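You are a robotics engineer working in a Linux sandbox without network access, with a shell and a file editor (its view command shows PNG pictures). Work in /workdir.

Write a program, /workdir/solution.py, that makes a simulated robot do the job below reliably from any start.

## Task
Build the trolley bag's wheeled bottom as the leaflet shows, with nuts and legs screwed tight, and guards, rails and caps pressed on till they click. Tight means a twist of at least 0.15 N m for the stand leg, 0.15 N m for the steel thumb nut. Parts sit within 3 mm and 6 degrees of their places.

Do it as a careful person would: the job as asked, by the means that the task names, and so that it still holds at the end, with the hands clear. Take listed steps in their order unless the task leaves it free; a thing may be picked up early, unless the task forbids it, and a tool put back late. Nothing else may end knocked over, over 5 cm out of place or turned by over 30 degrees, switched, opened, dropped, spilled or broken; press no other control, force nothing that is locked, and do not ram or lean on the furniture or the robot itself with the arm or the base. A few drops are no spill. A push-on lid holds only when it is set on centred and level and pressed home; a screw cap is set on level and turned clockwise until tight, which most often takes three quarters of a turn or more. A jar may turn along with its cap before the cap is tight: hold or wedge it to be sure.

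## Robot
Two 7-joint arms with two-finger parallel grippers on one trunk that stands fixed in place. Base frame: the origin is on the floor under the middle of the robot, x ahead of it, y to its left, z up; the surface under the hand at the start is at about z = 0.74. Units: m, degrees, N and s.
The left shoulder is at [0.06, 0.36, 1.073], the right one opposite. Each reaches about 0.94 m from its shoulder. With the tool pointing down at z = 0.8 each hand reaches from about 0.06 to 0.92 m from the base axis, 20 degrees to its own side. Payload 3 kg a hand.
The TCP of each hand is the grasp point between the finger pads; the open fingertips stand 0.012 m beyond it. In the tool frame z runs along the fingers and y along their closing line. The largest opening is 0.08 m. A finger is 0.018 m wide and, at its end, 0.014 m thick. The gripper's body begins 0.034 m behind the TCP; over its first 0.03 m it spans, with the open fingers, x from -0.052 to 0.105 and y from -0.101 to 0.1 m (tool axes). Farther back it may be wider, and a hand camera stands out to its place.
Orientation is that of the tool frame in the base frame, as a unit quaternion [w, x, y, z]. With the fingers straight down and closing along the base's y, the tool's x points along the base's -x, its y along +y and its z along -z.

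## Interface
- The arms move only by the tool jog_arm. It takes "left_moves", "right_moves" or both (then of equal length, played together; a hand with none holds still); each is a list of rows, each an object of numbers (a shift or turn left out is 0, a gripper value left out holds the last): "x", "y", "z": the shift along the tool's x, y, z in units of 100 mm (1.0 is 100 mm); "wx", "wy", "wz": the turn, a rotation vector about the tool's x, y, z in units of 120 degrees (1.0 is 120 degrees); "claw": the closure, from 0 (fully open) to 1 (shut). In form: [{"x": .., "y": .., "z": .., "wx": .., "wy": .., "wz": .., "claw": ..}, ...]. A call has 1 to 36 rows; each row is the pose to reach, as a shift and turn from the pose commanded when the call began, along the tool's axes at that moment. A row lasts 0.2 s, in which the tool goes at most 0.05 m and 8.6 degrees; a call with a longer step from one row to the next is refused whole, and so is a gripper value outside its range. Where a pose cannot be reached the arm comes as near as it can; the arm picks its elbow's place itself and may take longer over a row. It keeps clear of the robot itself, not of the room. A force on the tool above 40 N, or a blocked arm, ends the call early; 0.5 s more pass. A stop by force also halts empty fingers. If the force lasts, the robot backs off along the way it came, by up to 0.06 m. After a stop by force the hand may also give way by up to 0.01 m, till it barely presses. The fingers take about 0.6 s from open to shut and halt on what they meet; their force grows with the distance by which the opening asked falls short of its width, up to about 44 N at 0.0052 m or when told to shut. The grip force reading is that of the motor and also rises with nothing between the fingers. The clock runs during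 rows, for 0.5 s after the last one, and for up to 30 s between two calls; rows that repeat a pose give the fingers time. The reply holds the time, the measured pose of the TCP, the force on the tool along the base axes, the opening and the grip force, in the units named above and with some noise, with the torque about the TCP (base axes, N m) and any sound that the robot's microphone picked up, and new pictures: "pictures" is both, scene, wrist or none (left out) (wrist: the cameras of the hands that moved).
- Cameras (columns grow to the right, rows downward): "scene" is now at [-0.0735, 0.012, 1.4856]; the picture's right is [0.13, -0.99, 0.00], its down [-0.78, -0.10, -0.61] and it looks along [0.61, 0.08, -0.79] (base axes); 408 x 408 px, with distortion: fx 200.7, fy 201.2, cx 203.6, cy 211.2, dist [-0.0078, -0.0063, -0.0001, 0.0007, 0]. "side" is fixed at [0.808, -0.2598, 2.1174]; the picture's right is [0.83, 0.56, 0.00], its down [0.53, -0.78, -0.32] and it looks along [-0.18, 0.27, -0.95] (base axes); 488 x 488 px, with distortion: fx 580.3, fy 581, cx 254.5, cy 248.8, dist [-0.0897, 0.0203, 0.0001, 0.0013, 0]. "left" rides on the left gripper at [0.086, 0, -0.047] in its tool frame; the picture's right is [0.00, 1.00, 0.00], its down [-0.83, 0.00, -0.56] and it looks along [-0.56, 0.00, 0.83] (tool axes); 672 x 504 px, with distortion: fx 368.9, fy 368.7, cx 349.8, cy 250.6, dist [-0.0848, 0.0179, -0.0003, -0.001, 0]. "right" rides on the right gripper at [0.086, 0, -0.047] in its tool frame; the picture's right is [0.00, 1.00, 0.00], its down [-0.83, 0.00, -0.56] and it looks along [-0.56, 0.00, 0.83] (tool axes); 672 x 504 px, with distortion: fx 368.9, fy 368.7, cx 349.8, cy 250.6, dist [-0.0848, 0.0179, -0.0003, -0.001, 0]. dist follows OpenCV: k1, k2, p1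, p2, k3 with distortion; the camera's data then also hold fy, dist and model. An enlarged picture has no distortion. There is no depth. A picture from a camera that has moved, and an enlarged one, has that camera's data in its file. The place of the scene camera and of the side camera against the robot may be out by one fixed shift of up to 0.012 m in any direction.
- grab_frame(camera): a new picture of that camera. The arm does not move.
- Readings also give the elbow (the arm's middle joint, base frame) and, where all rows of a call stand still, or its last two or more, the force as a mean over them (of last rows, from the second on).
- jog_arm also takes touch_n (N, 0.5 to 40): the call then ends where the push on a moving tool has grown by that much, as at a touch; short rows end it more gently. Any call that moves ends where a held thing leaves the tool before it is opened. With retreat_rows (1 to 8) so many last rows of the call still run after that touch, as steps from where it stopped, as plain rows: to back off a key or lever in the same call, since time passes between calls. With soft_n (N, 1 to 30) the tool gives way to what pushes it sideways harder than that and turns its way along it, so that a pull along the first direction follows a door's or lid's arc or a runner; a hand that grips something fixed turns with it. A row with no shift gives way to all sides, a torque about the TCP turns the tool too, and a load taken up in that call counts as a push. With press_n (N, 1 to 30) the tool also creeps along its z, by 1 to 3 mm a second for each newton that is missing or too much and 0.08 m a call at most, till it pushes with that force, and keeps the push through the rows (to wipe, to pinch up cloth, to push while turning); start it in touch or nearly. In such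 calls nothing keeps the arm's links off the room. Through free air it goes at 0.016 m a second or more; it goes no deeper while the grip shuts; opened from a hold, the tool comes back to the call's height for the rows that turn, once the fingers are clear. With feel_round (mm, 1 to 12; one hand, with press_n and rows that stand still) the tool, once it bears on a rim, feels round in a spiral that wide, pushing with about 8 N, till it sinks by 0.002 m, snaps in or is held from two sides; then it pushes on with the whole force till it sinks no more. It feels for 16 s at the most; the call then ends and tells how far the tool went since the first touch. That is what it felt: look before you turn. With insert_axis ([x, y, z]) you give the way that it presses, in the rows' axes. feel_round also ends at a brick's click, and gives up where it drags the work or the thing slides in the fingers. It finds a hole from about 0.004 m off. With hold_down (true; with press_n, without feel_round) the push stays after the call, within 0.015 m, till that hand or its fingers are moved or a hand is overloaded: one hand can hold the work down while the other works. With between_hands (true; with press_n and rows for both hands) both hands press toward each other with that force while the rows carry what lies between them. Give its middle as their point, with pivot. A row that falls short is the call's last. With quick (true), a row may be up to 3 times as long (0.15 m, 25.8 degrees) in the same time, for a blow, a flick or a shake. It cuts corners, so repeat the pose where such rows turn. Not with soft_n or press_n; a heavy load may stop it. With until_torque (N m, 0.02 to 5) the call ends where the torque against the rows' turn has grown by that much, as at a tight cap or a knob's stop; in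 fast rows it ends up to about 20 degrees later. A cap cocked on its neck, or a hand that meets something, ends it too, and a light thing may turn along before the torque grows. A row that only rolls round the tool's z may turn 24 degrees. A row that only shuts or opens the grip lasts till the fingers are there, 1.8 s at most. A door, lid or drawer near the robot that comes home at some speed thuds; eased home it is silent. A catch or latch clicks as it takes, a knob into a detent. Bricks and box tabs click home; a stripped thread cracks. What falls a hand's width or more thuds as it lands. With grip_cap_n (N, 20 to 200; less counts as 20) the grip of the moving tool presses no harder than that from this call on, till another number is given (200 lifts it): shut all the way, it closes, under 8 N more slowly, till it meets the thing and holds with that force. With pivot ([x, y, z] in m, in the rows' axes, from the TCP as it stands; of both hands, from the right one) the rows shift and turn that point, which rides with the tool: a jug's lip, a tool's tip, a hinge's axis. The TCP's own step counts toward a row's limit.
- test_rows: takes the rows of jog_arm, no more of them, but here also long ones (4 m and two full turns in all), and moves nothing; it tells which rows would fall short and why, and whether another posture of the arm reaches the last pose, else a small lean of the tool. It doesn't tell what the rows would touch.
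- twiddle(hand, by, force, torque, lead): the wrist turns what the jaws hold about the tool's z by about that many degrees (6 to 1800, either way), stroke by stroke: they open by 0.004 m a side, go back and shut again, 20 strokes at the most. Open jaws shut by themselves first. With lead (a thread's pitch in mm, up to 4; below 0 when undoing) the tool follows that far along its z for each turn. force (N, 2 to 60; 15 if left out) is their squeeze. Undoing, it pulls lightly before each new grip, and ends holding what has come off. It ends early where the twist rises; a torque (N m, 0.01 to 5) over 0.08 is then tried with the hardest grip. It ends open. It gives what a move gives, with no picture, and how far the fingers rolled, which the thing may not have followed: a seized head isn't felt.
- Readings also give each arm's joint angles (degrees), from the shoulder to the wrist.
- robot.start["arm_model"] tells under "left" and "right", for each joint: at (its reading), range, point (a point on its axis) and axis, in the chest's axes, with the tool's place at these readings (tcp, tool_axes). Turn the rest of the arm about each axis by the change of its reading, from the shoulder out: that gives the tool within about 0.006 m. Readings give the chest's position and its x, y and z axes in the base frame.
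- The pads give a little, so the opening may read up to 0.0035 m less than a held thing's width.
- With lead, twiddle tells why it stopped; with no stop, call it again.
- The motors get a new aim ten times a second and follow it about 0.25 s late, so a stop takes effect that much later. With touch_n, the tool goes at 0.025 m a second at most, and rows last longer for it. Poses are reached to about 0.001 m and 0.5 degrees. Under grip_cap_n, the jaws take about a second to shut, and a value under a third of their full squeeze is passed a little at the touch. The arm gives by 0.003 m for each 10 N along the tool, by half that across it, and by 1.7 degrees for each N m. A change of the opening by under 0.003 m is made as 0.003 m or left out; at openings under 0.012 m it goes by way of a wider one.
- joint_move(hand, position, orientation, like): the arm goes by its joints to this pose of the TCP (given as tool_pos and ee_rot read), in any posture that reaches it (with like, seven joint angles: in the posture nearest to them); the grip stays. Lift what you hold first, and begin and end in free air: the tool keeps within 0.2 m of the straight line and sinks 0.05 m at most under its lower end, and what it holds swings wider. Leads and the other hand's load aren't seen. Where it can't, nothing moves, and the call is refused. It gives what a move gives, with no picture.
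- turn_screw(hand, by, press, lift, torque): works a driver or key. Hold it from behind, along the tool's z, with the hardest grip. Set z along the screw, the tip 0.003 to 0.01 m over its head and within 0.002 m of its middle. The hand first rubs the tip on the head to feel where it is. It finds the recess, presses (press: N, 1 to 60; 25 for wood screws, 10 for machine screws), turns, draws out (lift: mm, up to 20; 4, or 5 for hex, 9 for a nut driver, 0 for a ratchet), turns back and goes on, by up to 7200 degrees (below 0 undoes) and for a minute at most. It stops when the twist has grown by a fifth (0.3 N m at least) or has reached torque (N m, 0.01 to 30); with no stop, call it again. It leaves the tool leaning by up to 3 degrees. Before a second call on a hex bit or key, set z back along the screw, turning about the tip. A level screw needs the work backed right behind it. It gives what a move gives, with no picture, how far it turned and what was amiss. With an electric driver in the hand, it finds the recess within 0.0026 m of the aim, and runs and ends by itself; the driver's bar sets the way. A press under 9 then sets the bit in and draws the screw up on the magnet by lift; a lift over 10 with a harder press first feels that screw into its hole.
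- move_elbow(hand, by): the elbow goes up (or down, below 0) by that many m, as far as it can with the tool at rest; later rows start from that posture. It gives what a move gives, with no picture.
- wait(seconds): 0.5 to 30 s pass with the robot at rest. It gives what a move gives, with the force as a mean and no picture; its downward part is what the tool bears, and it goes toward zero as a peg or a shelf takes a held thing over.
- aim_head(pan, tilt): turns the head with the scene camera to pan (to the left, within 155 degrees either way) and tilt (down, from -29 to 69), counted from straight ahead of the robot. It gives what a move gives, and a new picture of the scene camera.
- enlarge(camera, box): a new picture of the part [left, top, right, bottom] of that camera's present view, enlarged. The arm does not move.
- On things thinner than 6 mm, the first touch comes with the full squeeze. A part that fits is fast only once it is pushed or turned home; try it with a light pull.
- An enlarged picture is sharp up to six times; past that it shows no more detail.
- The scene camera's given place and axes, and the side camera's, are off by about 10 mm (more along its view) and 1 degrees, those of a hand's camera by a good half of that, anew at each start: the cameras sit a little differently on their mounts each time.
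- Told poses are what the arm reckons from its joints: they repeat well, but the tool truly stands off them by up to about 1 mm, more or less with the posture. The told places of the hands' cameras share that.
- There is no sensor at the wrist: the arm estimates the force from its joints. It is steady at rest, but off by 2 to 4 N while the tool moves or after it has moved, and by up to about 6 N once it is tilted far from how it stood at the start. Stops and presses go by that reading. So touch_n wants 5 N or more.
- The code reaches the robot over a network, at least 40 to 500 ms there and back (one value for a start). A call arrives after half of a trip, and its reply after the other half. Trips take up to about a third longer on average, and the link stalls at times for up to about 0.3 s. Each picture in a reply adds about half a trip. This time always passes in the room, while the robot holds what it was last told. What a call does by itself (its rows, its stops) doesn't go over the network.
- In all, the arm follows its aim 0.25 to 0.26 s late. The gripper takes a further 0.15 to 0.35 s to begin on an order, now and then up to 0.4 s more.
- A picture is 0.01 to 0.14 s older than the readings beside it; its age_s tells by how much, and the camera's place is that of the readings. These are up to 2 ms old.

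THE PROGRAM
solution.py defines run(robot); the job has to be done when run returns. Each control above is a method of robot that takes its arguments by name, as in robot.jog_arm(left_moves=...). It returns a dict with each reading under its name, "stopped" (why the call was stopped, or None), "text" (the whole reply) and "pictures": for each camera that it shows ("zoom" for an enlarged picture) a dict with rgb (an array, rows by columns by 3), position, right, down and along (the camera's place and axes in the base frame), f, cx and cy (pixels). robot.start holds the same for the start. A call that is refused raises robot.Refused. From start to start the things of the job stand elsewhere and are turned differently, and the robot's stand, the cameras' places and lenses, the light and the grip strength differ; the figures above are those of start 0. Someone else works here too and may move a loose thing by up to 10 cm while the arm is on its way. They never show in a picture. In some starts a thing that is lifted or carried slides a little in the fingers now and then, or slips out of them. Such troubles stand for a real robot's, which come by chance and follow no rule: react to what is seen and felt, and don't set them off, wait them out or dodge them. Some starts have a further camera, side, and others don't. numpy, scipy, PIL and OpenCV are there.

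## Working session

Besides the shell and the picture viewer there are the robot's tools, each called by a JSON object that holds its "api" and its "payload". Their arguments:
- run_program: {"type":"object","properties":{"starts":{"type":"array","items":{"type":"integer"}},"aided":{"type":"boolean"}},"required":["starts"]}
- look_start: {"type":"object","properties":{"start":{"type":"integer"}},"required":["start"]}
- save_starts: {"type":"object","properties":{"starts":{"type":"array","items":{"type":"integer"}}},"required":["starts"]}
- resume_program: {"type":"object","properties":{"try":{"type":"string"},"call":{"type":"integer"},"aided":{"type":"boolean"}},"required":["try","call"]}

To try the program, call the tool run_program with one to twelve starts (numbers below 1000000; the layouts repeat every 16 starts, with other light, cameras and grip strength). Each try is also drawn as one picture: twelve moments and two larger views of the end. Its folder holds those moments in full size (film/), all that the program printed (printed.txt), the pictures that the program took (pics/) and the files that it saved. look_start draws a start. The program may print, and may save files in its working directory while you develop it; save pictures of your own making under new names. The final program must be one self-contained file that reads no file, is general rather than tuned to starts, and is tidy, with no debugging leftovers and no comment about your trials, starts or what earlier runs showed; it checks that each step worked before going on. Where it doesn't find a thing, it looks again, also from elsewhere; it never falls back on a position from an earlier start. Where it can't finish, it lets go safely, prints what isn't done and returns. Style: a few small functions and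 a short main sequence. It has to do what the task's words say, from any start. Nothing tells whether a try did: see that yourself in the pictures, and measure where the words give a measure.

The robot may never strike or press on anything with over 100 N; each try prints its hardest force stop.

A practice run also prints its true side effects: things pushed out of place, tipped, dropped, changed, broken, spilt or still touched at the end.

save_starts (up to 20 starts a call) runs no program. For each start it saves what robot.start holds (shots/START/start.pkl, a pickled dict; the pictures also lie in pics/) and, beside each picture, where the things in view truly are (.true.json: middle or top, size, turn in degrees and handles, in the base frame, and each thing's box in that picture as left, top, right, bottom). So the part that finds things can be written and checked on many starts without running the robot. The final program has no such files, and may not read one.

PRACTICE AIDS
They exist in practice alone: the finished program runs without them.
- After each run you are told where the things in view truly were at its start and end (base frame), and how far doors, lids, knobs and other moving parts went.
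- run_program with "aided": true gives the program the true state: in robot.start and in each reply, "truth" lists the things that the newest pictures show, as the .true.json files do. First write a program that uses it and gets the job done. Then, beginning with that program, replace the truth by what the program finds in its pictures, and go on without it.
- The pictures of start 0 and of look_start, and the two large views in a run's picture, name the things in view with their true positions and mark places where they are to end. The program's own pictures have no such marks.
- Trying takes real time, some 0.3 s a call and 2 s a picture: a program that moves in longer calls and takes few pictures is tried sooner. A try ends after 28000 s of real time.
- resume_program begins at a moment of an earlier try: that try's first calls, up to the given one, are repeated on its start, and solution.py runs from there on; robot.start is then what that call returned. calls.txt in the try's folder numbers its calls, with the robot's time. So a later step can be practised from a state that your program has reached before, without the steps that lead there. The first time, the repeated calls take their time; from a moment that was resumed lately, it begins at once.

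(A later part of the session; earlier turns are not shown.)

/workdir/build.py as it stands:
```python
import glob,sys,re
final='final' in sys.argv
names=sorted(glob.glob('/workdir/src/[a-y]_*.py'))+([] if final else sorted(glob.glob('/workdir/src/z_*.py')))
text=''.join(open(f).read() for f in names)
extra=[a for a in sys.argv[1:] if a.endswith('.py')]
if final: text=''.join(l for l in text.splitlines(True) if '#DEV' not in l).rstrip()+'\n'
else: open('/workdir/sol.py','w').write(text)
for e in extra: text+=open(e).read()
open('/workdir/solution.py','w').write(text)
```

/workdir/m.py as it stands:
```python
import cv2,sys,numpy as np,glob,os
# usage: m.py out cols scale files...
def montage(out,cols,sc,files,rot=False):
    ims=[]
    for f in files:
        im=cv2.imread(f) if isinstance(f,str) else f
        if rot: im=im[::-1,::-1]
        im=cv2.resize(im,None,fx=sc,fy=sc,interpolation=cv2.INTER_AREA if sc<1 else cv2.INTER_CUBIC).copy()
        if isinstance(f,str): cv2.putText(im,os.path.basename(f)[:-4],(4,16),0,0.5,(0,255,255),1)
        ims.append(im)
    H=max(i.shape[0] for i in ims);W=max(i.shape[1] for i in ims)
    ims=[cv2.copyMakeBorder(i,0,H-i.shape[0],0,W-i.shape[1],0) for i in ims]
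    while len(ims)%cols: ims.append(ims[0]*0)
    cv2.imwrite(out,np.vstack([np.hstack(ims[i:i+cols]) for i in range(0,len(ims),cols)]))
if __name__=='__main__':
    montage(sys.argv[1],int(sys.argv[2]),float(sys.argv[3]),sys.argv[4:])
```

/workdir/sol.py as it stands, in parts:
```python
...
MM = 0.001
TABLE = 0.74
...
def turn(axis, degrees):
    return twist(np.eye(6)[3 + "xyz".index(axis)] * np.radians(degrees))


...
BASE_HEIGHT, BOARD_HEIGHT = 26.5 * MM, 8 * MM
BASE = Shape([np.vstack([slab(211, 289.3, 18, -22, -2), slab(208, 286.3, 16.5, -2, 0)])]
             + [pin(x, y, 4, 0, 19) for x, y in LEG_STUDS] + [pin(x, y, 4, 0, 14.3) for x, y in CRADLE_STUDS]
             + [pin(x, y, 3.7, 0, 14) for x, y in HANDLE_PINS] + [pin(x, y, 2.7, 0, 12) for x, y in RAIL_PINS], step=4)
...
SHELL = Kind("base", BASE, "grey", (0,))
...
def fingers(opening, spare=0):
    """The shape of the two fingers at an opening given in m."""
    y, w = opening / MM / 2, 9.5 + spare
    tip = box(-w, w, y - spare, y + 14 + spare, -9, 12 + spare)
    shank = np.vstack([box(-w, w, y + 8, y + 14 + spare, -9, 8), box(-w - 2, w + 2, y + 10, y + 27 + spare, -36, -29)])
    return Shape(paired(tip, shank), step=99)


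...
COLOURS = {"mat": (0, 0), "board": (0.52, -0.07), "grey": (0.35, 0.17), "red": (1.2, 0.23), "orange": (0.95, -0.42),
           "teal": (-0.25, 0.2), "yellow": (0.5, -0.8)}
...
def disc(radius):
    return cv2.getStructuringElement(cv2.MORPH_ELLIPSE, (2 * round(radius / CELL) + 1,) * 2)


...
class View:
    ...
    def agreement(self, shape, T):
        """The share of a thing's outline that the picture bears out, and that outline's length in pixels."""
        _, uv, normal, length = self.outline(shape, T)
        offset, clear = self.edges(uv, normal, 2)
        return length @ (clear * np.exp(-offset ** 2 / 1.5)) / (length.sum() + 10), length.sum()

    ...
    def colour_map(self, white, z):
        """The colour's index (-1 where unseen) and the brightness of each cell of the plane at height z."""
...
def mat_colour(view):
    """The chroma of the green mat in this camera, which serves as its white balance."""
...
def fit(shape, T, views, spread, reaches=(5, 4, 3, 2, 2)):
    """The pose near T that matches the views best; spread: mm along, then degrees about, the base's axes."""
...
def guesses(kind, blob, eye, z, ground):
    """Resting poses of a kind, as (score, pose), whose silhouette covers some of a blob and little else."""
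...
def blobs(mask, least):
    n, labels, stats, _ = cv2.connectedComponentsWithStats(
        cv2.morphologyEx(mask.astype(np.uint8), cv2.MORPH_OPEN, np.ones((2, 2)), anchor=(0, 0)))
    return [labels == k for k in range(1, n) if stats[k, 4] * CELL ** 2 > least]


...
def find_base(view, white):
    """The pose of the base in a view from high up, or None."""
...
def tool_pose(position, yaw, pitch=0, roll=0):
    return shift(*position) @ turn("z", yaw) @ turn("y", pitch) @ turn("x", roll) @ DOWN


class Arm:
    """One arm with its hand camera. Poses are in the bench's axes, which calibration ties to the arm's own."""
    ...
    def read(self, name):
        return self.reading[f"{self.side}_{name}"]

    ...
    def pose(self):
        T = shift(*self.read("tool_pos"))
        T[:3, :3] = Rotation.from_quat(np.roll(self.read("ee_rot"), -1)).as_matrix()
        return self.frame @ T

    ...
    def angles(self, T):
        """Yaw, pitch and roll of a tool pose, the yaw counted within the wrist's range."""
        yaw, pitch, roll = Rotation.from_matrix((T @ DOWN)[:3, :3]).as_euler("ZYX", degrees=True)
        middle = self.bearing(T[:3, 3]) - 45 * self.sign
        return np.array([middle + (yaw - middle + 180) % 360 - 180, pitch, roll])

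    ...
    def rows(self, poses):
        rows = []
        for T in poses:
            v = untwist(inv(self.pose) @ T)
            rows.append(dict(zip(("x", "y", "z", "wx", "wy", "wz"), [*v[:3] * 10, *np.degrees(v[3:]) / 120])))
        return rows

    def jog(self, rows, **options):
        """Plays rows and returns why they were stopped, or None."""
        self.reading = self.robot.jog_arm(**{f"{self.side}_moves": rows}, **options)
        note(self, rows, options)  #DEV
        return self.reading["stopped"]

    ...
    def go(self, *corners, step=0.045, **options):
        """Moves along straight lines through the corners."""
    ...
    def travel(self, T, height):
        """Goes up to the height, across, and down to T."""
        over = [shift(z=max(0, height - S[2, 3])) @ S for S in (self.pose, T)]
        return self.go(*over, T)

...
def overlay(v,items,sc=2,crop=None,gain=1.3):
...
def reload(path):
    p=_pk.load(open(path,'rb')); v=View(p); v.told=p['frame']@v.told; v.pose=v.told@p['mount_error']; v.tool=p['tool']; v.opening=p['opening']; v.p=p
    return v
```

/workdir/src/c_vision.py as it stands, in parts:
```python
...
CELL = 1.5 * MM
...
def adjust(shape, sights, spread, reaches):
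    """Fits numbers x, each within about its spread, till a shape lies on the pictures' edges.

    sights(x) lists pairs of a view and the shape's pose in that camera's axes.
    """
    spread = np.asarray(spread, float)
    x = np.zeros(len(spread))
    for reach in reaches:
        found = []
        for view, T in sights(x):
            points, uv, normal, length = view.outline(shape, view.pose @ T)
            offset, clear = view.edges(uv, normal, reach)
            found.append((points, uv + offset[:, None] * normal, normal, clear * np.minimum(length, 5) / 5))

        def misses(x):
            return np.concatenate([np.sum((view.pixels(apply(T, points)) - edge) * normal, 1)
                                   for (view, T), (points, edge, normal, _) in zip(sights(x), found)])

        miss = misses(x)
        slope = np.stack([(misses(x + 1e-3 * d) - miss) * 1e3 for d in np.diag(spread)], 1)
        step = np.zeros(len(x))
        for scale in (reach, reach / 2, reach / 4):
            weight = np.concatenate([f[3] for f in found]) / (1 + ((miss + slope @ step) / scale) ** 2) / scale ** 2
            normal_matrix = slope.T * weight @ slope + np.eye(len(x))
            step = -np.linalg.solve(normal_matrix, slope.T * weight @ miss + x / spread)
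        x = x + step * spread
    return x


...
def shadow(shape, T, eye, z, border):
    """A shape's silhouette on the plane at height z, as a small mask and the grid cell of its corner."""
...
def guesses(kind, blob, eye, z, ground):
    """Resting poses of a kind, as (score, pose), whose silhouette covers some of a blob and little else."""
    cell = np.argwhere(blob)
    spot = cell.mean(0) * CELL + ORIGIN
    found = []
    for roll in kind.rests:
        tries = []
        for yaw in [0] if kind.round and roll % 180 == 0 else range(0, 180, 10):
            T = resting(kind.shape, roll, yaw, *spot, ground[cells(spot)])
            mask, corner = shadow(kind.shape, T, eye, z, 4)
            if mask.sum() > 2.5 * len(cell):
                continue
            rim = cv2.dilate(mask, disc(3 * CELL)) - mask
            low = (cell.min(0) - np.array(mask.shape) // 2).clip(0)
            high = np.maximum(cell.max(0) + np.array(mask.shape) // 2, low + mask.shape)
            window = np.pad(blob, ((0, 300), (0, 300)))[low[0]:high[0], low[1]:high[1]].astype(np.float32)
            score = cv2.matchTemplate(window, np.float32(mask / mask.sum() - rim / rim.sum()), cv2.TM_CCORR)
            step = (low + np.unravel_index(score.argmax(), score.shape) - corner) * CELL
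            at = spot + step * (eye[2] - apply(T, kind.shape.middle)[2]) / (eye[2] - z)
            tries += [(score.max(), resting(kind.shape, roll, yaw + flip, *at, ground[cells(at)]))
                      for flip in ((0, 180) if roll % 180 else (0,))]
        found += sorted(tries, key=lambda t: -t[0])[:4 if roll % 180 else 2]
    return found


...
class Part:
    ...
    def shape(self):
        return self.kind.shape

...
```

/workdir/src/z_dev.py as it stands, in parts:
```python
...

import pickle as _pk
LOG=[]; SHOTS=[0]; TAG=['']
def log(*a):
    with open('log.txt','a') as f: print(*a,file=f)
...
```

{"api": "run_program", "payload": {"starts": [0,4,6,8,9,13]}}

```text
start 0: the program ran to its end; ended at 60 s after 48 calls; force stops 0; side effects: none; picture: runs/009_start0/film.png
truly, at the start (base frame, m): wheel cradle middle [0.665, 0.508, 0.772], turned -90.0 degrees; trolley wheel middle [0.69, 0.332, 0.776], turned 11.0 degrees; red leg collar middle [0.439, 0.572, 0.744], turned -5.0 degrees; wheel cradle middle [0.665, 0.42, 0.772], turned -90.0 degrees; trolley wheel middle [0.6, 0.332, 0.776], turned 11.0 degrees; red leg collar middle [0.415, 0.386, 0.752], turned -107.0 degrees; kick plate middle [0.695, -0.135, 0.758], turned -90.0 degrees; teal grab handle middle [0.519, -0.135, 0.762], turned -90.0 degrees; steel thumb nut middle [0.712, -0.265, 0.754], turned -11.0 degrees; steel thumb nut middle [0.426, -0.203, 0.754], turned -157.0 degrees; steel thumb nut middle [0.508, -0.315, 0.746], turned -44.0 degrees; steel thumb nut middle [0.424, -0.248, 0.754], turned -40.0 degrees; red wheel guard middle [0.532, 0.508, 0.752], turned -90.0 degrees; red wheel guard middle [0.532, 0.42, 0.752], turned -90.0 degrees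; stand leg middle [0.521, 0.306, 0.762], turned -109.0 degrees; stand leg middle [0.447, 0.332, 0.774], turned 90.0 degrees
truly, at the end (base frame, m): wheel cradle middle [0.665, 0.508, 0.772], turned -90.0 degrees; trolley wheel middle [0.69, 0.332, 0.776], turned 11.0 degrees; red leg collar middle [0.439, 0.572, 0.744], turned -5.0 degrees; wheel cradle middle [0.665, 0.42, 0.772], turned -90.0 degrees; trolley wheel middle [0.6, 0.332, 0.776], turned 11.0 degrees; red leg collar middle [0.415, 0.386, 0.752], turned -107.0 degrees; kick plate middle [0.695, -0.135, 0.758], turned -90.0 degrees; teal grab handle middle [0.519, -0.135, 0.762], turned -90.0 degrees; steel thumb nut middle [0.712, -0.265, 0.754], turned -11.0 degrees; steel thumb nut middle [0.426, -0.203, 0.754], turned -157.0 degrees; steel thumb nut middle [0.508, -0.315, 0.746], turned -44.0 degrees; steel thumb nut middle [0.424, -0.248, 0.754], turned -40.0 degrees; red wheel guard middle [0.532, 0.508, 0.752], turned -90.0 degrees; red wheel guard middle [0.532, 0.42, 0.752], turned -90.0 degrees; stand leg middle [0.521, 0.306, 0.762], turned -109.0 degrees; stand leg middle [0.447, 0.332, 0.774], turned 90.0 degrees
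left None [0.49 0.06 1.2 ]
right [0.579 0.127 0.767] [ 0.49 -0.06  1.2 ]
{'stopped': None, 'text': 'left hand would fall short: row 2, 3, 4, 5 (row 2: the arm is stretched; short by 0.462 m and 0.0 degrees; another posture of the arm reaches the last pose)', 'left hand would fall short': 'row 2, 3, 4, 5 (row 2: the arm is stretched; short by 0.462 m and 0.0 degrees; another posture of the arm reaches the last pose)', 'pictures': {}}

start 4: the program ran to its end; ended at 116 s after 87 calls; force stops 0; side effects: none; picture: runs/009_start4/film.png
truly, at the start (base frame, m): wheel cradle middle [0.715, 0.308, 0.772], turned -90.0 degrees; trolley wheel middle [0.74, 0.132, 0.776], turned 8.0 degrees; red leg collar middle [0.492, 0.356, 0.749], turned -11.0 degrees; wheel cradle middle [0.715, 0.22, 0.772], turned -90.0 degrees; trolley wheel middle [0.65, 0.132, 0.776], turned 8.0 degrees; red leg collar middle [0.467, 0.271, 0.752], turned -117.0 degrees; kick plate middle [0.745, -0.335, 0.758], turned -90.0 degrees; teal grab handle middle [0.567, -0.358, 0.762], turned -113.0 degrees; steel thumb nut middle [0.723, -0.495, 0.75], turned 128.0 degrees; steel thumb nut middle [0.463, -0.485, 0.752], turned -108.0 degrees; steel thumb nut middle [0.604, -0.459, 0.754], turned 106.0 degrees; steel thumb nut middle [0.549, -0.509, 0.746], turned 137.0 degrees; red wheel guard middle [0.594, 0.309, 0.752], turned 28.0 degrees; red wheel guard middle [0.582, 0.22, 0.752], turned -90.0 degrees; stand leg middle [0.553, 0.092, 0.761], turned -77.0 degrees; stand leg middle [0.464, 0.17, 0.761], turned 79.0 degrees
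truly, at the end (base frame, m): wheel cradle middle [0.715, 0.308, 0.772], turned -90.0 degrees; trolley wheel middle [0.74, 0.132, 0.776], turned 8.0 degrees; red leg collar middle [0.492, 0.356, 0.749], turned -11.0 degrees; wheel cradle middle [0.715, 0.22, 0.772], turned -90.0 degrees; trolley wheel middle [0.65, 0.132, 0.776], turned 8.0 degrees; red leg collar middle [0.467, 0.271, 0.752], turned -117.0 degrees; kick plate middle [0.745, -0.335, 0.758], turned -90.0 degrees; teal grab handle middle [0.567, -0.358, 0.762], turned -113.0 degrees; steel thumb nut middle [0.723, -0.495, 0.75], turned 128.0 degrees; steel thumb nut middle [0.463, -0.485, 0.752], turned -108.0 degrees; steel thumb nut middle [0.604, -0.459, 0.754], turned 106.0 degrees; steel thumb nut middle [0.549, -0.509, 0.746], turned 137.0 degrees; red wheel guard middle [0.594, 0.309, 0.752], turned 28.0 degrees; red wheel guard middle [0.582, 0.22, 0.752], turned -90.0 degrees; stand leg middle [0.553, 0.092, 0.761], turned -77.0 degrees; stand leg middle [0.464, 0.17, 0.761], turned 79.0 degrees
left [ 0.625 -0.081  0.766] [0.49 0.06 1.2 ]
right [ 0.621 -0.074  0.755] [ 0.49 -0.06  1.2 ]
{'stopped': None, 'text': 'left hand would fall short: row 2, 3, 4, 5 (row 2: the arm is stretched; short by 0.459 m and 0.0 degrees; another posture of the arm reaches the last pose)', 'left hand would fall short': 'row 2, 3, 4, 5 (row 2: the arm is stretched; short by 0.459 m and 0.0 degrees; another posture of the arm reaches the last pose)', 'pictures': {}}

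start 6: the program ran to its end; ended at 101 s after 86 calls; force stops 0; side effects: none; picture: runs/009_start6/film.png
truly, at the start (base frame, m): wheel cradle middle [0.815, 0.508, 0.772], turned -90.0 degrees; trolley wheel middle [0.84, 0.332, 0.776], turned 2.0 degrees; red leg collar middle [0.567, 0.479, 0.752], turned 1.0 degrees; wheel cradle middle [0.885, 0.436, 0.772], turned -97.0 degrees; trolley wheel middle [0.75, 0.332, 0.776], turned 3.0 degrees; red leg collar middle [0.581, 0.583, 0.744], turned -133.0 degrees; kick plate middle [0.845, -0.135, 0.758], turned -90.0 degrees; teal grab handle middle [0.669, -0.135, 0.762], turned -90.0 degrees; steel thumb nut middle [0.85, -0.291, 0.752], turned -178.0 degrees; steel thumb nut middle [0.661, -0.318, 0.746], turned 97.0 degrees; steel thumb nut middle [0.572, -0.268, 0.754], turned 28.0 degrees; steel thumb nut middle [0.629, -0.255, 0.754], turned 90.0 degrees; red wheel guard middle [0.689, 0.531, 0.752], turned 22.0 degrees; red wheel guard middle [0.682, 0.42, 0.752], turned -90.0 degrees; stand leg middle [0.757, 0.427, 0.762], turned -72.0 degrees; stand leg middle [0.616, 0.342, 0.762], turned -55.0 degrees
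truly, at the end (base frame, m): wheel cradle middle [0.815, 0.508, 0.772], turned -90.0 degrees; trolley wheel middle [0.84, 0.332, 0.776], turned 2.0 degrees; red leg collar middle [0.567, 0.479, 0.752], turned 1.0 degrees; wheel cradle middle [0.885, 0.436, 0.772], turned -97.0 degrees; trolley wheel middle [0.75, 0.332, 0.776], turned 3.0 degrees; red leg collar middle [0.581, 0.583, 0.744], turned -133.0 degrees; kick plate middle [0.845, -0.135, 0.758], turned -90.0 degrees; teal grab handle middle [0.669, -0.135, 0.762], turned -90.0 degrees; steel thumb nut middle [0.85, -0.291, 0.752], turned -178.0 degrees; steel thumb nut middle [0.661, -0.318, 0.746], turned 97.0 degrees; steel thumb nut middle [0.572, -0.268, 0.754], turned 28.0 degrees; steel thumb nut middle [0.629, -0.255, 0.754], turned 90.0 degrees; red wheel guard middle [0.689, 0.531, 0.752], turned 22.0 degrees; red wheel guard middle [0.682, 0.42, 0.752], turned -90.0 degrees; stand leg middle [0.757, 0.427, 0.762], turned -72.0 degrees; stand leg middle [0.616, 0.342, 0.762], turned -55.0 degrees
left [0.724 0.134 0.768] [0.5  0.06 1.2 ]
right None [ 0.5  -0.06  1.2 ]
{'stopped': None, 'text': 'left hand would fall short: row 2, 3, 4, 5 (row 2: the arm is stretched; short by 0.461 m and 0.0 degrees; another posture of the arm reaches the last pose)', 'left hand would fall short': 'row 2, 3, 4, 5 (row 2: the arm is stretched; short by 0.461 m and 0.0 degrees; another posture of the arm reaches the last pose)', 'pictures': {}}

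start 8: the program ran to its end; ended at 100 s after 87 calls; force stops 0; side effects: none; picture: runs/009_start8/film.png
truly, at the start (base frame, m): wheel cradle middle [0.753, 0.502, 0.772], turned 136.0 degrees; trolley wheel middle [0.74, 0.282, 0.776], turned 7.0 degrees; red leg collar middle [0.509, 0.363, 0.752], turned -105.0 degrees; wheel cradle middle [0.715, 0.37, 0.772], turned -90.0 degrees; trolley wheel middle [0.65, 0.282, 0.776], turned 7.0 degrees; red leg collar middle [0.52, 0.533, 0.744], turned -147.0 degrees; kick plate middle [0.745, -0.185, 0.758], turned -90.0 degrees; teal grab handle middle [0.569, -0.185, 0.762], turned -90.0 degrees; steel thumb nut middle [0.719, -0.359, 0.746], turned -140.0 degrees; steel thumb nut middle [0.475, -0.279, 0.754], turned -117.0 degrees; steel thumb nut middle [0.651, -0.36, 0.746], turned 16.0 degrees; steel thumb nut middle [0.729, -0.296, 0.754], turned 94.0 degrees; red wheel guard middle [0.582, 0.458, 0.752], turned -90.0 degrees; red wheel guard middle [0.582, 0.37, 0.752], turned -90.0 degrees; stand leg middle [0.553, 0.307, 0.762], turned -59.0 degrees; stand leg middle [0.485, 0.292, 0.762], turned -70.0 degrees
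truly, at the end (base frame, m): wheel cradle middle [0.753, 0.502, 0.772], turned 136.0 degrees; trolley wheel middle [0.74, 0.282, 0.776], turned 7.0 degrees; red leg collar middle [0.509, 0.363, 0.752], turned -105.0 degrees; wheel cradle middle [0.715, 0.37, 0.772], turned -90.0 degrees; trolley wheel middle [0.65, 0.282, 0.776], turned 7.0 degrees; red leg collar middle [0.52, 0.533, 0.744], turned -147.0 degrees; kick plate middle [0.745, -0.185, 0.758], turned -90.0 degrees; teal grab handle middle [0.569, -0.185, 0.762], turned -90.0 degrees; steel thumb nut middle [0.719, -0.359, 0.746], turned -140.0 degrees; steel thumb nut middle [0.475, -0.279, 0.754], turned -117.0 degrees; steel thumb nut middle [0.651, -0.36, 0.746], turned 16.0 degrees; steel thumb nut middle [0.729, -0.296, 0.754], turned 94.0 degrees; red wheel guard middle [0.582, 0.458, 0.752], turned -90.0 degrees; red wheel guard middle [0.582, 0.37, 0.752], turned -90.0 degrees; stand leg middle [0.553, 0.307, 0.762], turned -59.0 degrees; stand leg middle [0.485, 0.292, 0.762], turned -70.0 degrees
left [0.626 0.056 0.759] [0.5  0.06 1.2 ]
right None [ 0.5  -0.06  1.2 ]
{'stopped': None, 'text': 'left hand would fall short: row 2, 3, 4, 5 (row 2: the arm is stretched; short by 0.46 m and 0.0 degrees; another posture of the arm reaches the last pose)', 'left hand would fall short': 'row 2, 3, 4, 5 (row 2: the arm is stretched; short by 0.46 m and 0.0 degrees; another posture of the arm reaches the last pose)', 'pictures': {}}

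start 9: the program ran to its end; ended at 63 s after 48 calls; force stops 0; side effects: none; picture: runs/009_start9/film.png
truly, at the start (base frame, m): wheel cradle middle [0.626, 0.449, 0.772], turned 77.0 degrees; trolley wheel middle [0.59, 0.282, 0.776], turned 9.0 degrees; red leg collar middle [0.31, 0.481, 0.752], turned -145.0 degrees; wheel cradle middle [0.565, 0.37, 0.772], turned -90.0 degrees; trolley wheel middle [0.5, 0.282, 0.776], turned 9.0 degrees; red leg collar middle [0.305, 0.336, 0.75], turned -41.0 degrees; kick plate middle [0.595, -0.185, 0.758], turned -90.0 degrees; teal grab handle middle [0.419, -0.185, 0.762], turned -90.0 degrees; steel thumb nut middle [0.388, -0.366, 0.746], turned 117.0 degrees; steel thumb nut middle [0.556, -0.331, 0.754], turned -85.0 degrees; steel thumb nut middle [0.49, -0.364, 0.746], turned -99.0 degrees; steel thumb nut middle [0.618, -0.305, 0.754], turned 173.0 degrees; red wheel guard middle [0.432, 0.458, 0.752], turned -90.0 degrees; red wheel guard middle [0.432, 0.37, 0.752], turned -90.0 degrees; stand leg middle [0.423, 0.296, 0.762], turned 135.0 degrees; stand leg middle [0.368, 0.276, 0.762], turned -85.0 degrees
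truly, at the end (base frame, m): wheel cradle middle [0.626, 0.449, 0.772], turned 77.0 degrees; trolley wheel middle [0.59, 0.282, 0.776], turned 9.0 degrees; red leg collar middle [0.31, 0.481, 0.752], turned -145.0 degrees; wheel cradle middle [0.565, 0.37, 0.772], turned -90.0 degrees; trolley wheel middle [0.5, 0.282, 0.776], turned 9.0 degrees; red leg collar middle [0.305, 0.336, 0.75], turned -41.0 degrees; kick plate middle [0.595, -0.185, 0.758], turned -90.0 degrees; teal grab handle middle [0.419, -0.185, 0.762], turned -90.0 degrees; steel thumb nut middle [0.388, -0.366, 0.746], turned 117.0 degrees; steel thumb nut middle [0.556, -0.331, 0.754], turned -85.0 degrees; steel thumb nut middle [0.49, -0.364, 0.746], turned -99.0 degrees; steel thumb nut middle [0.618, -0.305, 0.754], turned 173.0 degrees; red wheel guard middle [0.432, 0.458, 0.752], turned -90.0 degrees; red wheel guard middle [0.432, 0.37, 0.752], turned -90.0 degrees; stand leg middle [0.423, 0.296, 0.762], turned 135.0 degrees; stand leg middle [0.368, 0.276, 0.762], turned -85.0 degrees
left None [0.49 0.06 1.21]
right [0.485 0.067 0.761] [ 0.5  -0.06  1.2 ]
{'stopped': None, 'text': 'left hand would fall short: row 2, 3, 4, 5 (row 2: the arm is stretched; short by 0.46 m and 0.0 degrees; another posture of the arm reaches the last pose)', 'left hand would fall short': 'row 2, 3, 4, 5 (row 2: the arm is stretched; short by 0.46 m and 0.0 degrees; another posture of the arm reaches the last pose)', 'pictures': {}}

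start 13: the program ran to its end; ended at 116 s after 87 calls; force stops 0; side effects: none; picture: runs/009_start13/film.png
truly, at the start (base frame, m): wheel cradle middle [0.715, 0.358, 0.772], turned -90.0 degrees; trolley wheel middle [0.74, 0.182, 0.776], turned 9.0 degrees; red leg collar middle [0.508, 0.318, 0.752], turned -5.0 degrees; wheel cradle middle [0.715, 0.27, 0.772], turned -90.0 degrees; trolley wheel middle [0.65, 0.182, 0.776], turned 8.0 degrees; red leg collar middle [0.478, 0.21, 0.752], turned 119.0 degrees; kick plate middle [0.745, -0.285, 0.758], turned -90.0 degrees; teal grab handle middle [0.569, -0.285, 0.762], turned -90.0 degrees; steel thumb nut middle [0.685, -0.4, 0.754], turned -113.0 degrees; steel thumb nut middle [0.757, -0.408, 0.754], turned 169.0 degrees; steel thumb nut middle [0.469, -0.367, 0.754], turned 168.0 degrees; steel thumb nut middle [0.689, -0.449, 0.746], turned -145.0 degrees; red wheel guard middle [0.582, 0.358, 0.752], turned -90.0 degrees; red wheel guard middle [0.582, 0.27, 0.752], turned -90.0 degrees; stand leg middle [0.589, 0.198, 0.762], turned -73.0 degrees; stand leg middle [0.534, 0.204, 0.762], turned 112.0 degrees
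truly, at the end (base frame, m): wheel cradle middle [0.715, 0.358, 0.772], turned -90.0 degrees; trolley wheel middle [0.74, 0.182, 0.776], turned 9.0 degrees; red leg collar middle [0.508, 0.318, 0.752], turned -5.0 degrees; wheel cradle middle [0.715, 0.27, 0.772], turned -90.0 degrees; trolley wheel middle [0.65, 0.182, 0.776], turned 8.0 degrees; red leg collar middle [0.478, 0.21, 0.752], turned 119.0 degrees; kick plate middle [0.745, -0.285, 0.758], turned -90.0 degrees; teal grab handle middle [0.569, -0.285, 0.762], turned -90.0 degrees; steel thumb nut middle [0.685, -0.4, 0.754], turned -113.0 degrees; steel thumb nut middle [0.757, -0.408, 0.754], turned 169.0 degrees; steel thumb nut middle [0.469, -0.367, 0.754], turned 168.0 degrees; steel thumb nut middle [0.689, -0.449, 0.746], turned -145.0 degrees; red wheel guard middle [0.582, 0.358, 0.752], turned -90.0 degrees; red wheel guard middle [0.582, 0.27, 0.752], turned -90.0 degrees; stand leg middle [0.589, 0.198, 0.762], turned -73.0 degrees; stand leg middle [0.534, 0.204, 0.762], turned 112.0 degrees
left [ 0.622 -0.026  0.765] [0.49 0.06 1.21]
right None [ 0.49 -0.06  1.2 ]
{'stopped': None, 'text': 'left hand would fall short: row 2, 3, 4, 5 (row 2: the arm is stretched; short by 0.461 m and 0.0 degrees; another posture of the arm reaches the last pose)', 'left hand would fall short': 'row 2, 3, 4, 5 (row 2: the arm is stretched; short by 0.461 m and 0.0 degrees; another posture of the arm reaches the last pose)', 'pictures': {}}
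```

```bash
cd /workdir && cat > t6.py <<'E'
from sol import *
import glob
from m import montage
ims=[]
for f in sorted(glob.glob('runs/009_start*/p0*.pkl')):
    v=reload(f)
    if v.p['tag']!='high': continue
    v.screens=[(fingers(0.08,4),v.tool)]; white=mat_colour(v)
    z = TABLE + BASE_HEIGHT
    grey = v.colour_map(white, z)[0] == list(COLOURS).index("grey")
    grey = cv2.morphologyEx(grey.astype(np.uint8), cv2.MORPH_OPEN, disc(15 * MM))
    floor = np.full(grey.shape, z + BASE.corners[:, 2].min())
    g=[(score,T@turn('z',f)) for blob in blobs(grey, 0.03) for score, T in guesses(SHELL, blob, v.eye, z, floor) if score>.5 for f in(0,180)]
    g=[(s,fit(BASE, T, [v], (20, 20, 10, 1, 1, 8), (12, 9, 6, 4, 3, 2))) for s,T in g]
    print(f,round(v.grain,2),[(round(float(s),2),round(v.agreement(BASE,T)[0],2)) for s,T in g])
    if find_base(v,white) is None: ims.append(overlay(v,[(BASE,T) for s,T in g[:1]],1))
montage('v/a.png',2,1,ims[:4])
E
python3 t6.py | sed 's/np.float64//g'; grep -c . runs/009_start4/log.txt; sed -n 8,30p runs/009_start4/log.txt
```

```text
runs/009_start0/p001.pkl 0.38 [(0.72, (0.34)), (0.72, (0.31)), (0.64, (0.18)), (0.64, (0.26)), (0.53, (0.35)), (0.53, (0.37)), (0.51, (0.68)), (0.51, (0.57)), (0.52, (0.21)), (0.52, (0.24)), (0.51, (0.26)), (0.51, (0.28))]
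runs/009_start0/p002.pkl 0.26 [(0.91, (0.65)), (0.91, (0.52)), (0.52, (0.65)), (0.52, (0.52)), (0.59, (0.23)), (0.59, (0.22)), (0.58, (0.07)), (0.58, (0.09))]
runs/009_start13/p001.pkl 0.26 [(0.95, (0.72)), (0.95, (0.57)), (0.53, (0.73)), (0.53, (0.52))]
runs/009_start13/p011.pkl 0.27 [(0.54, (0.32)), (0.54, (0.32)), (0.55, (0.29)), (0.55, (0.27)), (0.54, (0.43)), (0.54, (0.39))]
runs/009_start4/p001.pkl 0.27 [(0.87, (0.73)), (0.87, (0.58)), (0.52, (0.32)), (0.52, (0.31))]
runs/009_start4/p011.pkl 0.38 [(0.94, (0.74)), (0.94, (0.62)), (0.58, (0.29)), (0.58, (0.6)), (0.53, (0.42)), (0.53, (0.42))]
runs/009_start6/p001.pkl 0.28 [(0.84, (0.72)), (0.84, (0.58)), (0.53, (0.41)), (0.53, (0.41)), (0.51, (0.29)), (0.51, (0.29)), (0.51, (0.28)), (0.51, (0.29))]
runs/009_start6/p011.pkl 0.35 [(0.54, (0.21)), (0.54, (0.2))]
runs/009_start8/p001.pkl 0.36 [(0.56, (0.19)), (0.56, (0.24)), (0.55, (0.41)), (0.55, (0.4)), (0.97, (0.73)), (0.97, (0.61)), (0.56, (0.73)), (0.56, (0.61)), (0.51, (0.23)), (0.51, (0.22)), (0.5, (0.23)), (0.5, (0.22))]
runs/009_start8/p011.pkl 0.24 [(0.54, (0.3)), (0.54, (0.4)), (0.52, (0.77)), (0.52, (0.59))]
runs/009_start9/p001.pkl 0.27 [(0.57, (0.23)), (0.57, (0.23)), (0.54, (0.11)), (0.54, (0.1)), (0.57, (0.63)), (0.57, (0.5)), (0.54, (0.26)), (0.54, (0.26)), (0.59, (0.22)), (0.59, (0.24)), (0.58, (0.31)), (0.58, (0.28))]
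runs/009_start9/p002.pkl 0.32 [(0.96, (0.67)), (0.96, (0.55)), (0.57, (0.67)), (0.57, (0.55)), (0.68, (0.27)), (0.68, (0.26)), (0.63, (0.25)), (0.63, (0.24))]
100
   . 15.6 l 1  [603.5 -59.9 992.9] [-37.8  13.    0. ] [-0.4, 0.1, -1.3] 0.0 0.0801
   picture 2 cal
want [603. -59. 993.] [-38.  13.   0.] 0.05303281301630158
   . 19.4 l 13  [ 591.  -104.   988.6] [-107.9   25.3   -0.3] [-1.1, -0.2, -0.6] -0.04 0.0801
   . 20.3 l 1  [ 591.1 -103.8  989.1] [-1.078e+02  2.480e+01 -1.000e-01] [-1.6, 0.9, -2.0] -0.08 0.0801
   . 21.2 l 1  [ 591.1 -103.7  988.7] [-1.078e+02  2.480e+01 -1.000e-01] [-1.6, 1.0, -2.1] -0.09 0.0801
   . 22.1 l 1  [ 590.6 -104.3  988.5] [-107.1   25.2    0.3] [-0.3, -0.1, -1.2] 0.03 0.0801
   picture 3 cal
want [ 591. -104.  989.] [-108.   25.    0.] 0.18777379041387313
   . 24.3 l 5  [598.5 -78.6 886.8] [-107.8   10.1   -0. ] [0.2, -0.6, -0.5] -0.05 0.0801
   . 25.2 l 1  [598.5 -78.7 886.8] [-107.8   10.1   -0. ] [0.1, -0.6, -0.6] -0.05 0.0801
   . 26.1 l 1  [599.5 -79.1 887.6] [-107.4    9.7   -0. ] [-1.2, 0.4, -0.4] -0.08 0.0801
   . 27.8 l 1  [599.  -79.2 886.3] [-107.8   10.1   -0. ] [-0.3, 0.1, 0.6] 0.02 0.0801
   picture 4 cal
want [599. -79. 887.] [-108.   10.    0.] 0
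   . 31.9 l 11  [620.1 -71.8 887.6] [-37.6  10.1  -0.2] [-0.9, -0.1, -0.1] -0.12 0.0801
   . 32.8 l 1  [620.2 -73.  886.4] [-37.6  10.1  -0.2] [-1.0, 1.3, 1.3] -0.01 0.0801
   . 33.8 l 1  [619.4 -72.1 887.8] [-37.4   9.8   0.2] [-0.9, 0.5, -1.2] -0.08 0.0801
   . 34.7 l 1  [620.9 -73.  886.4] [-38.1  10.1  -0.2] [-0.7, 1.3, -2.0] -0.02 0.0801
   picture 5 cal
want [620. -72. 887.] [-38.  10.  -0.] 0
   . 38.0 l 11  [620.7 -50.2 887.2] [32.5  9.6  0.2] [0.5, -1.2, 1.1] -0.15 0.0801
   . 39.0 l 1  [620.8 -50.  887.1] [32.3  9.8 -0.1] [-0.8, -0.8, 1.0] -0.17 0.0801
```

View /workdir/v/a.png

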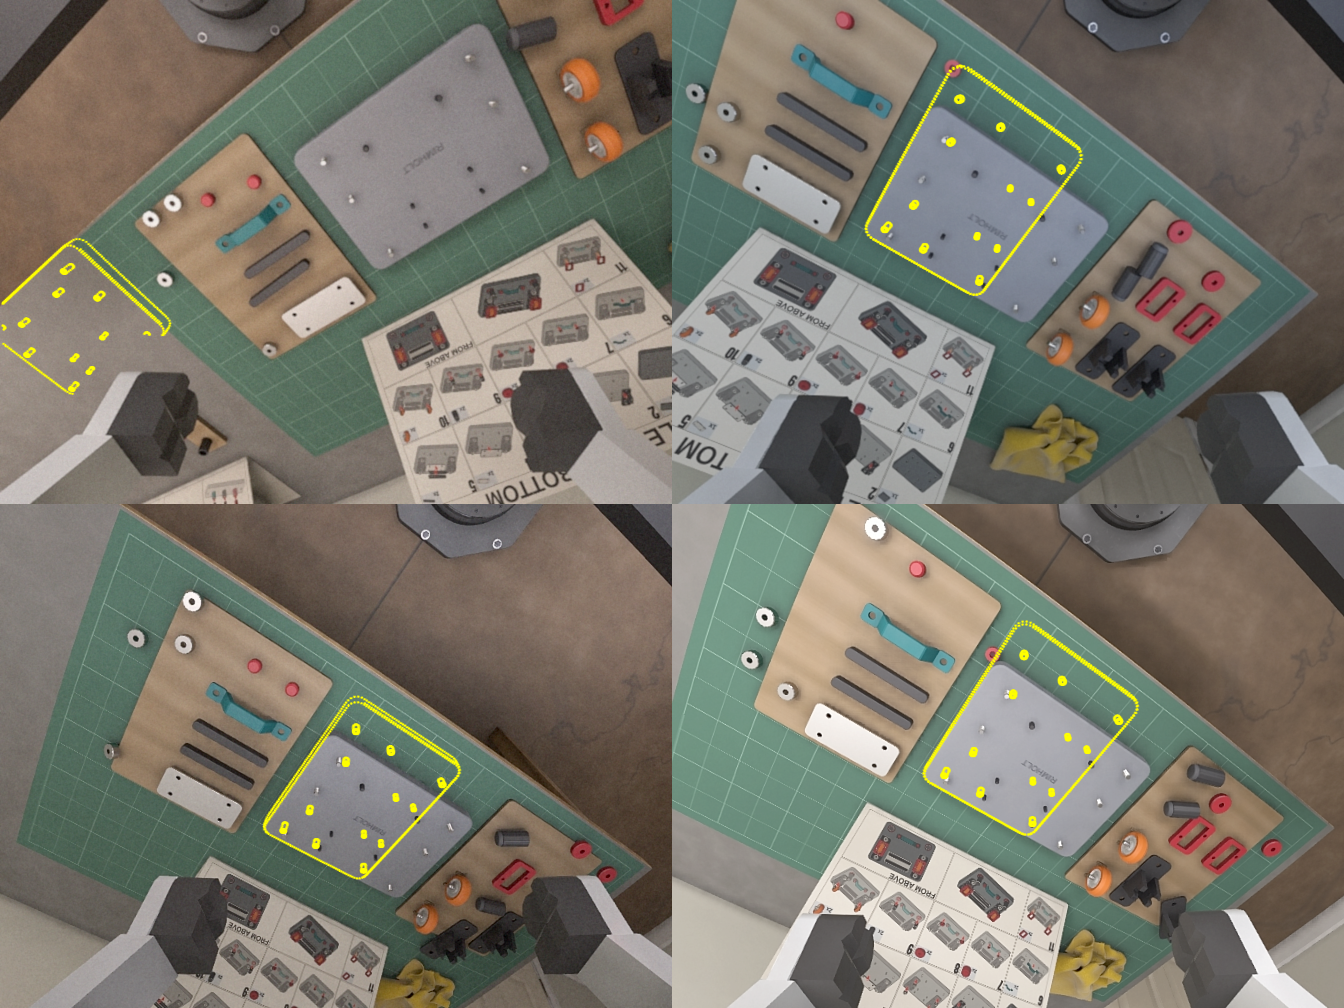

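```bash
cd /workdir && python3 - <<'E'
s=open('src/c_vision.py').read()
s=s.replace('''            mask, corner = shadow(kind.shape, T, eye, z, 4)
''','''            mask, corner = shadow(kind.shape, T, eye, z, border + 1)
''').replace('''cv2.dilate(mask, disc(3 * CELL)) - mask''','''cv2.dilate(mask, disc(border * CELL)) - mask''').replace('''    found = []
    for roll in kind.rests:''','''    border = max(3, round(0.1 * np.ptp(kind.shape.corners[:, 1]) / CELL))
    found = []
    for roll in kind.rests:''')
open('src/c_vision.py','w').write(s)
s=open('src/z_dev.py').read()
s=s.replace("import pickle as _pk","import pickle as _pk\nnp.set_printoptions(suppress=True,linewidth=200,legacy='1.25')")
open('src/z_dev.py','w').write(s)
E
cat > e2.py <<'E'

def run(robot):
    a=Arm(robot,'right'); T=tool_pose((0.62,-0.05,0.86),20)
    def e(tag): log(tag,((a.pose[:3,3]-T[:3,3])*1e3).round(1),(a.angles(a.pose)-(20,0,0)).round(1),a.read('contact_force'))
    global note; note=lambda *a:None
    a.travel(T,0.9); e('arrive')
    for k in range(3): a.reading=robot.wait(seconds=0.5); e('wait')
    for k in range(3): a.jog([{'x':0}]); e('zero')
    for ax in 'xy':
        for k in range(5): a.jog([{ax:0.003}]); e('+.3'+ax)
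        for k in range(5): a.jog([{ax:-0.003}]); e('-.3'+ax)
    for k in range(3):
        a.jog([{'z':0.3}]); e('down30'); a.jog([{'z':-0.3}]); e('up30')
    for k in range(2):
        for j in range(4): a.jog([{'z':0.01*i} for i in range(1,6)]); e('slow down5')
        a.jog([{'z':-0.2}]); e('up20')
    for k in range(4): a.go(T); e('go')
    for k in range(4): a.jog(a.rows([T]*4)); e('go hold')
E
python3 build.py e2.py; python3 t6.py | sed 's/np.float64//g' | cut -c1-100
```

```text
runs/009_start0/p001.pkl 0.38 [(0.75, 0.34), (0.75, 0.33), (0.69, 0.24), (0.69, 0.23), (0.91, 0.68),
runs/009_start0/p002.pkl 0.26 [(0.98, 0.65), (0.98, 0.52), (0.79, 0.52), (0.79, 0.65), (0.6, 0.09), 
runs/009_start13/p001.pkl 0.26 [(0.98, 0.72), (0.98, 0.57), (0.79, 0.73), (0.79, 0.57)]
runs/009_start13/p011.pkl 0.27 [(0.85, 0.72), (0.85, 0.57), (0.73, 0.72), (0.73, 0.58), (0.56, 0.43)
runs/009_start4/p001.pkl 0.27 [(0.95, 0.73), (0.95, 0.58), (0.77, 0.59), (0.77, 0.73), (0.5, 0.34), 
runs/009_start4/p011.pkl 0.38 [(0.96, 0.74), (0.96, 0.62), (0.81, 0.62), (0.81, 0.74), (0.57, 0.41),
runs/009_start6/p001.pkl 0.28 [(0.97, 0.72), (0.97, 0.58), (0.79, 0.72), (0.79, 0.58), (0.51, 0.29),
runs/009_start6/p011.pkl 0.35 [(0.91, 0.66), (0.91, 0.51), (0.75, 0.66), (0.75, 0.51), (0.61, 0.38),
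runs/009_start8/p001.pkl 0.36 [(0.58, 0.14), (0.58, 0.15), (0.56, 0.17), (0.56, 0.3), (0.97, 0.73), 
runs/009_start8/p011.pkl 0.24 [(0.89, 0.78), (0.89, 0.59), (0.74, 0.78), (0.74, 0.59)]
runs/009_start9/p001.pkl 0.27 [(0.62, 0.23), (0.62, 0.25), (0.62, 0.22), (0.62, 0.22), (0.86, 0.63),
runs/009_start9/p002.pkl 0.32 [(0.97, 0.67), (0.97, 0.55), (0.81, 0.67), (0.81, 0.55), (0.77, 0.26),Traceback (most recent call last):
  File "/workdir/t6.py", line 17, in <module>
    montage('v/a.png',2,1,ims[:4])
    ~~~~~~~^^^^^^^^^^^^^^^^^^^^^^^
  File "/workdir/m.py", line 11, in montage
    H=max(i.shape[0] for i in ims);W=max(i.shape[1] for i in ims)
ValueError: max() iterable argument is empty
```

{"api": "run_program", "payload": {"starts": [0]}}

```text
start 0: the program ran to its end; ended at 50 s after 51 calls; force stops 0; side effects: none; picture: runs/010_start0/film.png
truly, at the start (base frame, m): wheel cradle middle [0.665, 0.508, 0.772], turned -90.0 degrees; trolley wheel middle [0.69, 0.332, 0.776], turned 11.0 degrees; red leg collar middle [0.439, 0.572, 0.744], turned -5.0 degrees; wheel cradle middle [0.665, 0.42, 0.772], turned -90.0 degrees; trolley wheel middle [0.6, 0.332, 0.776], turned 11.0 degrees; red leg collar middle [0.415, 0.386, 0.752], turned -107.0 degrees; kick plate middle [0.695, -0.135, 0.758], turned -90.0 degrees; teal grab handle middle [0.519, -0.135, 0.762], turned -90.0 degrees; steel thumb nut middle [0.712, -0.265, 0.754], turned -11.0 degrees; steel thumb nut middle [0.426, -0.203, 0.754], turned -157.0 degrees; steel thumb nut middle [0.508, -0.315, 0.746], turned -44.0 degrees; steel thumb nut middle [0.424, -0.248, 0.754], turned -40.0 degrees; red wheel guard middle [0.532, 0.508, 0.752], turned -90.0 degrees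; red wheel guard middle [0.532, 0.42, 0.752], turned -90.0 degrees; stand leg middle [0.521, 0.306, 0.762], turned -109.0 degrees; stand leg middle [0.447, 0.332, 0.774], turned 90.0 degrees
truly, at the end (base frame, m): wheel cradle middle [0.665, 0.508, 0.772], turned -90.0 degrees; trolley wheel middle [0.69, 0.332, 0.776], turned 11.0 degrees; red leg collar middle [0.439, 0.572, 0.744], turned -5.0 degrees; wheel cradle middle [0.665, 0.42, 0.772], turned -90.0 degrees; trolley wheel middle [0.6, 0.332, 0.776], turned 11.0 degrees; red leg collar middle [0.415, 0.386, 0.752], turned -107.0 degrees; kick plate middle [0.695, -0.135, 0.758], turned -90.0 degrees; teal grab handle middle [0.519, -0.135, 0.762], turned -90.0 degrees; steel thumb nut middle [0.712, -0.265, 0.754], turned -11.0 degrees; steel thumb nut middle [0.426, -0.203, 0.754], turned -157.0 degrees; steel thumb nut middle [0.508, -0.315, 0.746], turned -44.0 degrees; steel thumb nut middle [0.424, -0.248, 0.754], turned -40.0 degrees; red wheel guard middle [0.532, 0.508, 0.752], turned -90.0 degrees; red wheel guard middle [0.532, 0.42, 0.752], turned -90.0 degrees; stand leg middle [0.521, 0.306, 0.762], turned -109.0 degrees; stand leg middle [0.447, 0.332, 0.774], turned 90.0 degrees
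```

```bash
cd /workdir && cat runs/010_start0/log.txt
```

```text
arrive [ 0.  -0.4  0.5] [0.1 0.2 0. ] [0.0, -0.1, 0.7]
wait [-0.1 -0.4  0.2] [0.  0.2 0. ] [0.3, -0.1, 0.3]
wait [-0.1 -0.4  0.2] [0.  0.2 0. ] [0.2, 0.0, 0.2]
wait [-0.1 -0.4  0.2] [0.  0.2 0. ] [0.3, -0.2, 0.1]
zero [-0.1 -0.4  0.2] [0.  0.2 0. ] [0.4, -0.1, 0.1]
zero [-0.1 -0.4  0.2] [0.  0.2 0. ] [0.3, -0.1, 0.1]
zero [-0.1 -0.4  0.2] [0.  0.2 0. ] [0.3, -0.2, 0.2]
+.3x [-0.1 -0.4  0.2] [0.  0.2 0. ] [0.3, -0.2, 0.2]
+.3x [-0.7 -0.5  0.2] [0.  0.2 0. ] [0.7, 0.2, 0.2]
+.3x [-0.7 -0.6  0.1] [0.  0.2 0. ] [0.6, 0.2, 0.1]
+.3x [-1.9 -0.7 -0.1] [0.  0.2 0. ] [0.7, 0.4, 0.4]
+.3x [-1.7 -0.6  0. ] [0.  0.2 0. ] [0.8, 0.4, 0.1]
-.3x [-1.8 -0.6 -0.1] [0.  0.2 0. ] [0.7, 0.5, 0.2]
-.3x [-0.7 -0.5  0.3] [0.  0.2 0. ] [0.7, 0.3, 0.3]
-.3x [-0.8 -0.5  0.2] [0.  0.2 0. ] [0.7, 0.4, 0.5]
-.3x [-0.7 -0.5  0.3] [0.  0.2 0. ] [0.8, 0.3, 0.3]
-.3x [-0.7 -0.5  0.2] [0.  0.2 0. ] [0.8, 0.4, 0.4]
+.3y [-0.8 -0.5  0.2] [0.  0.2 0. ] [0.7, 0.4, 0.4]
+.3y [-0.8  0.6  0.1] [0.  0.2 0. ] [0.5, 0.3, 0.6]
+.3y [-0.8  0.6  0. ] [0.  0.2 0. ] [0.4, 0.1, 0.5]
+.3y [-0.8  0.6  0.1] [0.  0.2 0. ] [0.4, 0.3, 0.6]
+.3y [-0.8  1.5  0.1] [0.  0.2 0. ] [0.6, 0.3, 0.5]
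-.3y [-0.7  0.5 -0.2] [0.  0.2 0. ] [0.2, 0.1, 0.5]
-.3y [-0.7  0.5 -0.1] [0.  0.2 0. ] [0.1, 0.2, 0.4]
-.3y [-0.7  0.5 -0.2] [0.  0.2 0. ] [0.1, 0.2, 0.5]
-.3y [-0.7  0.5 -0.2] [0.  0.2 0. ] [0.2, 0.2, 0.4]
-.3y [ 0.5 -0.6 -0.1] [0.  0.2 0. ] [0.1, 0.0, -0.1]
down30 [  0.3   0.  -28.8] [-0.1  0.1  0. ] [-0.1, 0.5, 0.8]
up30 [-0.3 -0.5  0.3] [0.  0.2 0. ] [-1.0, 0.0, 0.3]
down30 [ -0.5  -0.4 -29.4] [0.  0.2 0. ] [-0.8, -0.1, 1.1]
up30 [-0.7 -0.5  0.5] [0.  0.2 0. ] [0.6, 0.5, -0.3]
down30 [  0.3   0.3 -29.1] [-0.1  0.2  0. ] [-0.8, -0.1, 0.7]
up30 [-0.7 -0.2 -0.5] [-0.1  0.2  0. ] [0.1, -0.4, 1.1]
slow down5 [-0.2 -0.4 -5. ] [-0.1  0.2  0. ] [-0.5, 0.1, 1.2]
slow down5 [-0.1  0.  -9.5] [-0.1  0.2  0. ] [-0.3, 0.2, 0.5]
slow down5 [  0.1   0.  -14.5] [-0.1  0.2  0. ] [0.0, -1.1, 0.9]
slow down5 [ -0.1  -0.3 -20.2] [-0.1  0.2  0. ] [-0.5, 0.7, 0.6]
up20 [-0.5 -0.7 -0.2] [-0.1  0.2  0. ] [-0.5, 0.5, -0.5]
slow down5 [-0.3 -0.4 -4.2] [-0.1  0.2  0. ] [-0.1, 0.5, -0.5]
slow down5 [  0.1  -0.2 -10.1] [-0.1  0.2  0. ] [-0.8, 0.1, 0.2]
slow down5 [  0.2  -0.5 -15.2] [-0.1  0.2  0. ] [-0.4, 0.1, 0.4]
slow down5 [ -0.1  -0.3 -20.2] [-0.1  0.2  0. ] [-0.6, 0.3, 0.9]
up20 [ 0.3 -0.1  0.4] [-0.1  0.2  0. ] [-0.6, 0.5, 1.1]
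go [-0.7 -0.8 -0.2] [ 0.  -0.3 -0.1] [-1.5, -0.1, 1.3]
go [ 0.5  0.6 -0.2] [0.  0.2 0. ] [0.0, 0.4, 1.2]
go [-0.9 -0.3  0. ] [0.  0.2 0. ] [0.4, 0.5, 1.0]
go [0.2 0.5 0.2] [ 0.  -0.3 -0.1] [0.1, 0.7, 1.1]
go hold [ 0.5 -0.2  0. ] [0.  0.2 0. ] [0.7, 0.9, 0.8]
go hold [ 0.4 -0.2  0.1] [ 0.  -0.3 -0.2] [0.5, 0.6, 0.8]
go hold [-0.9  0.6 -0.1] [0.  0.2 0. ] [0.2, -0.2, 0.3]
go hold [ 0.4 -0.3  0. ] [0.  0.2 0. ] [0.1, 0.0, 0.3]
```

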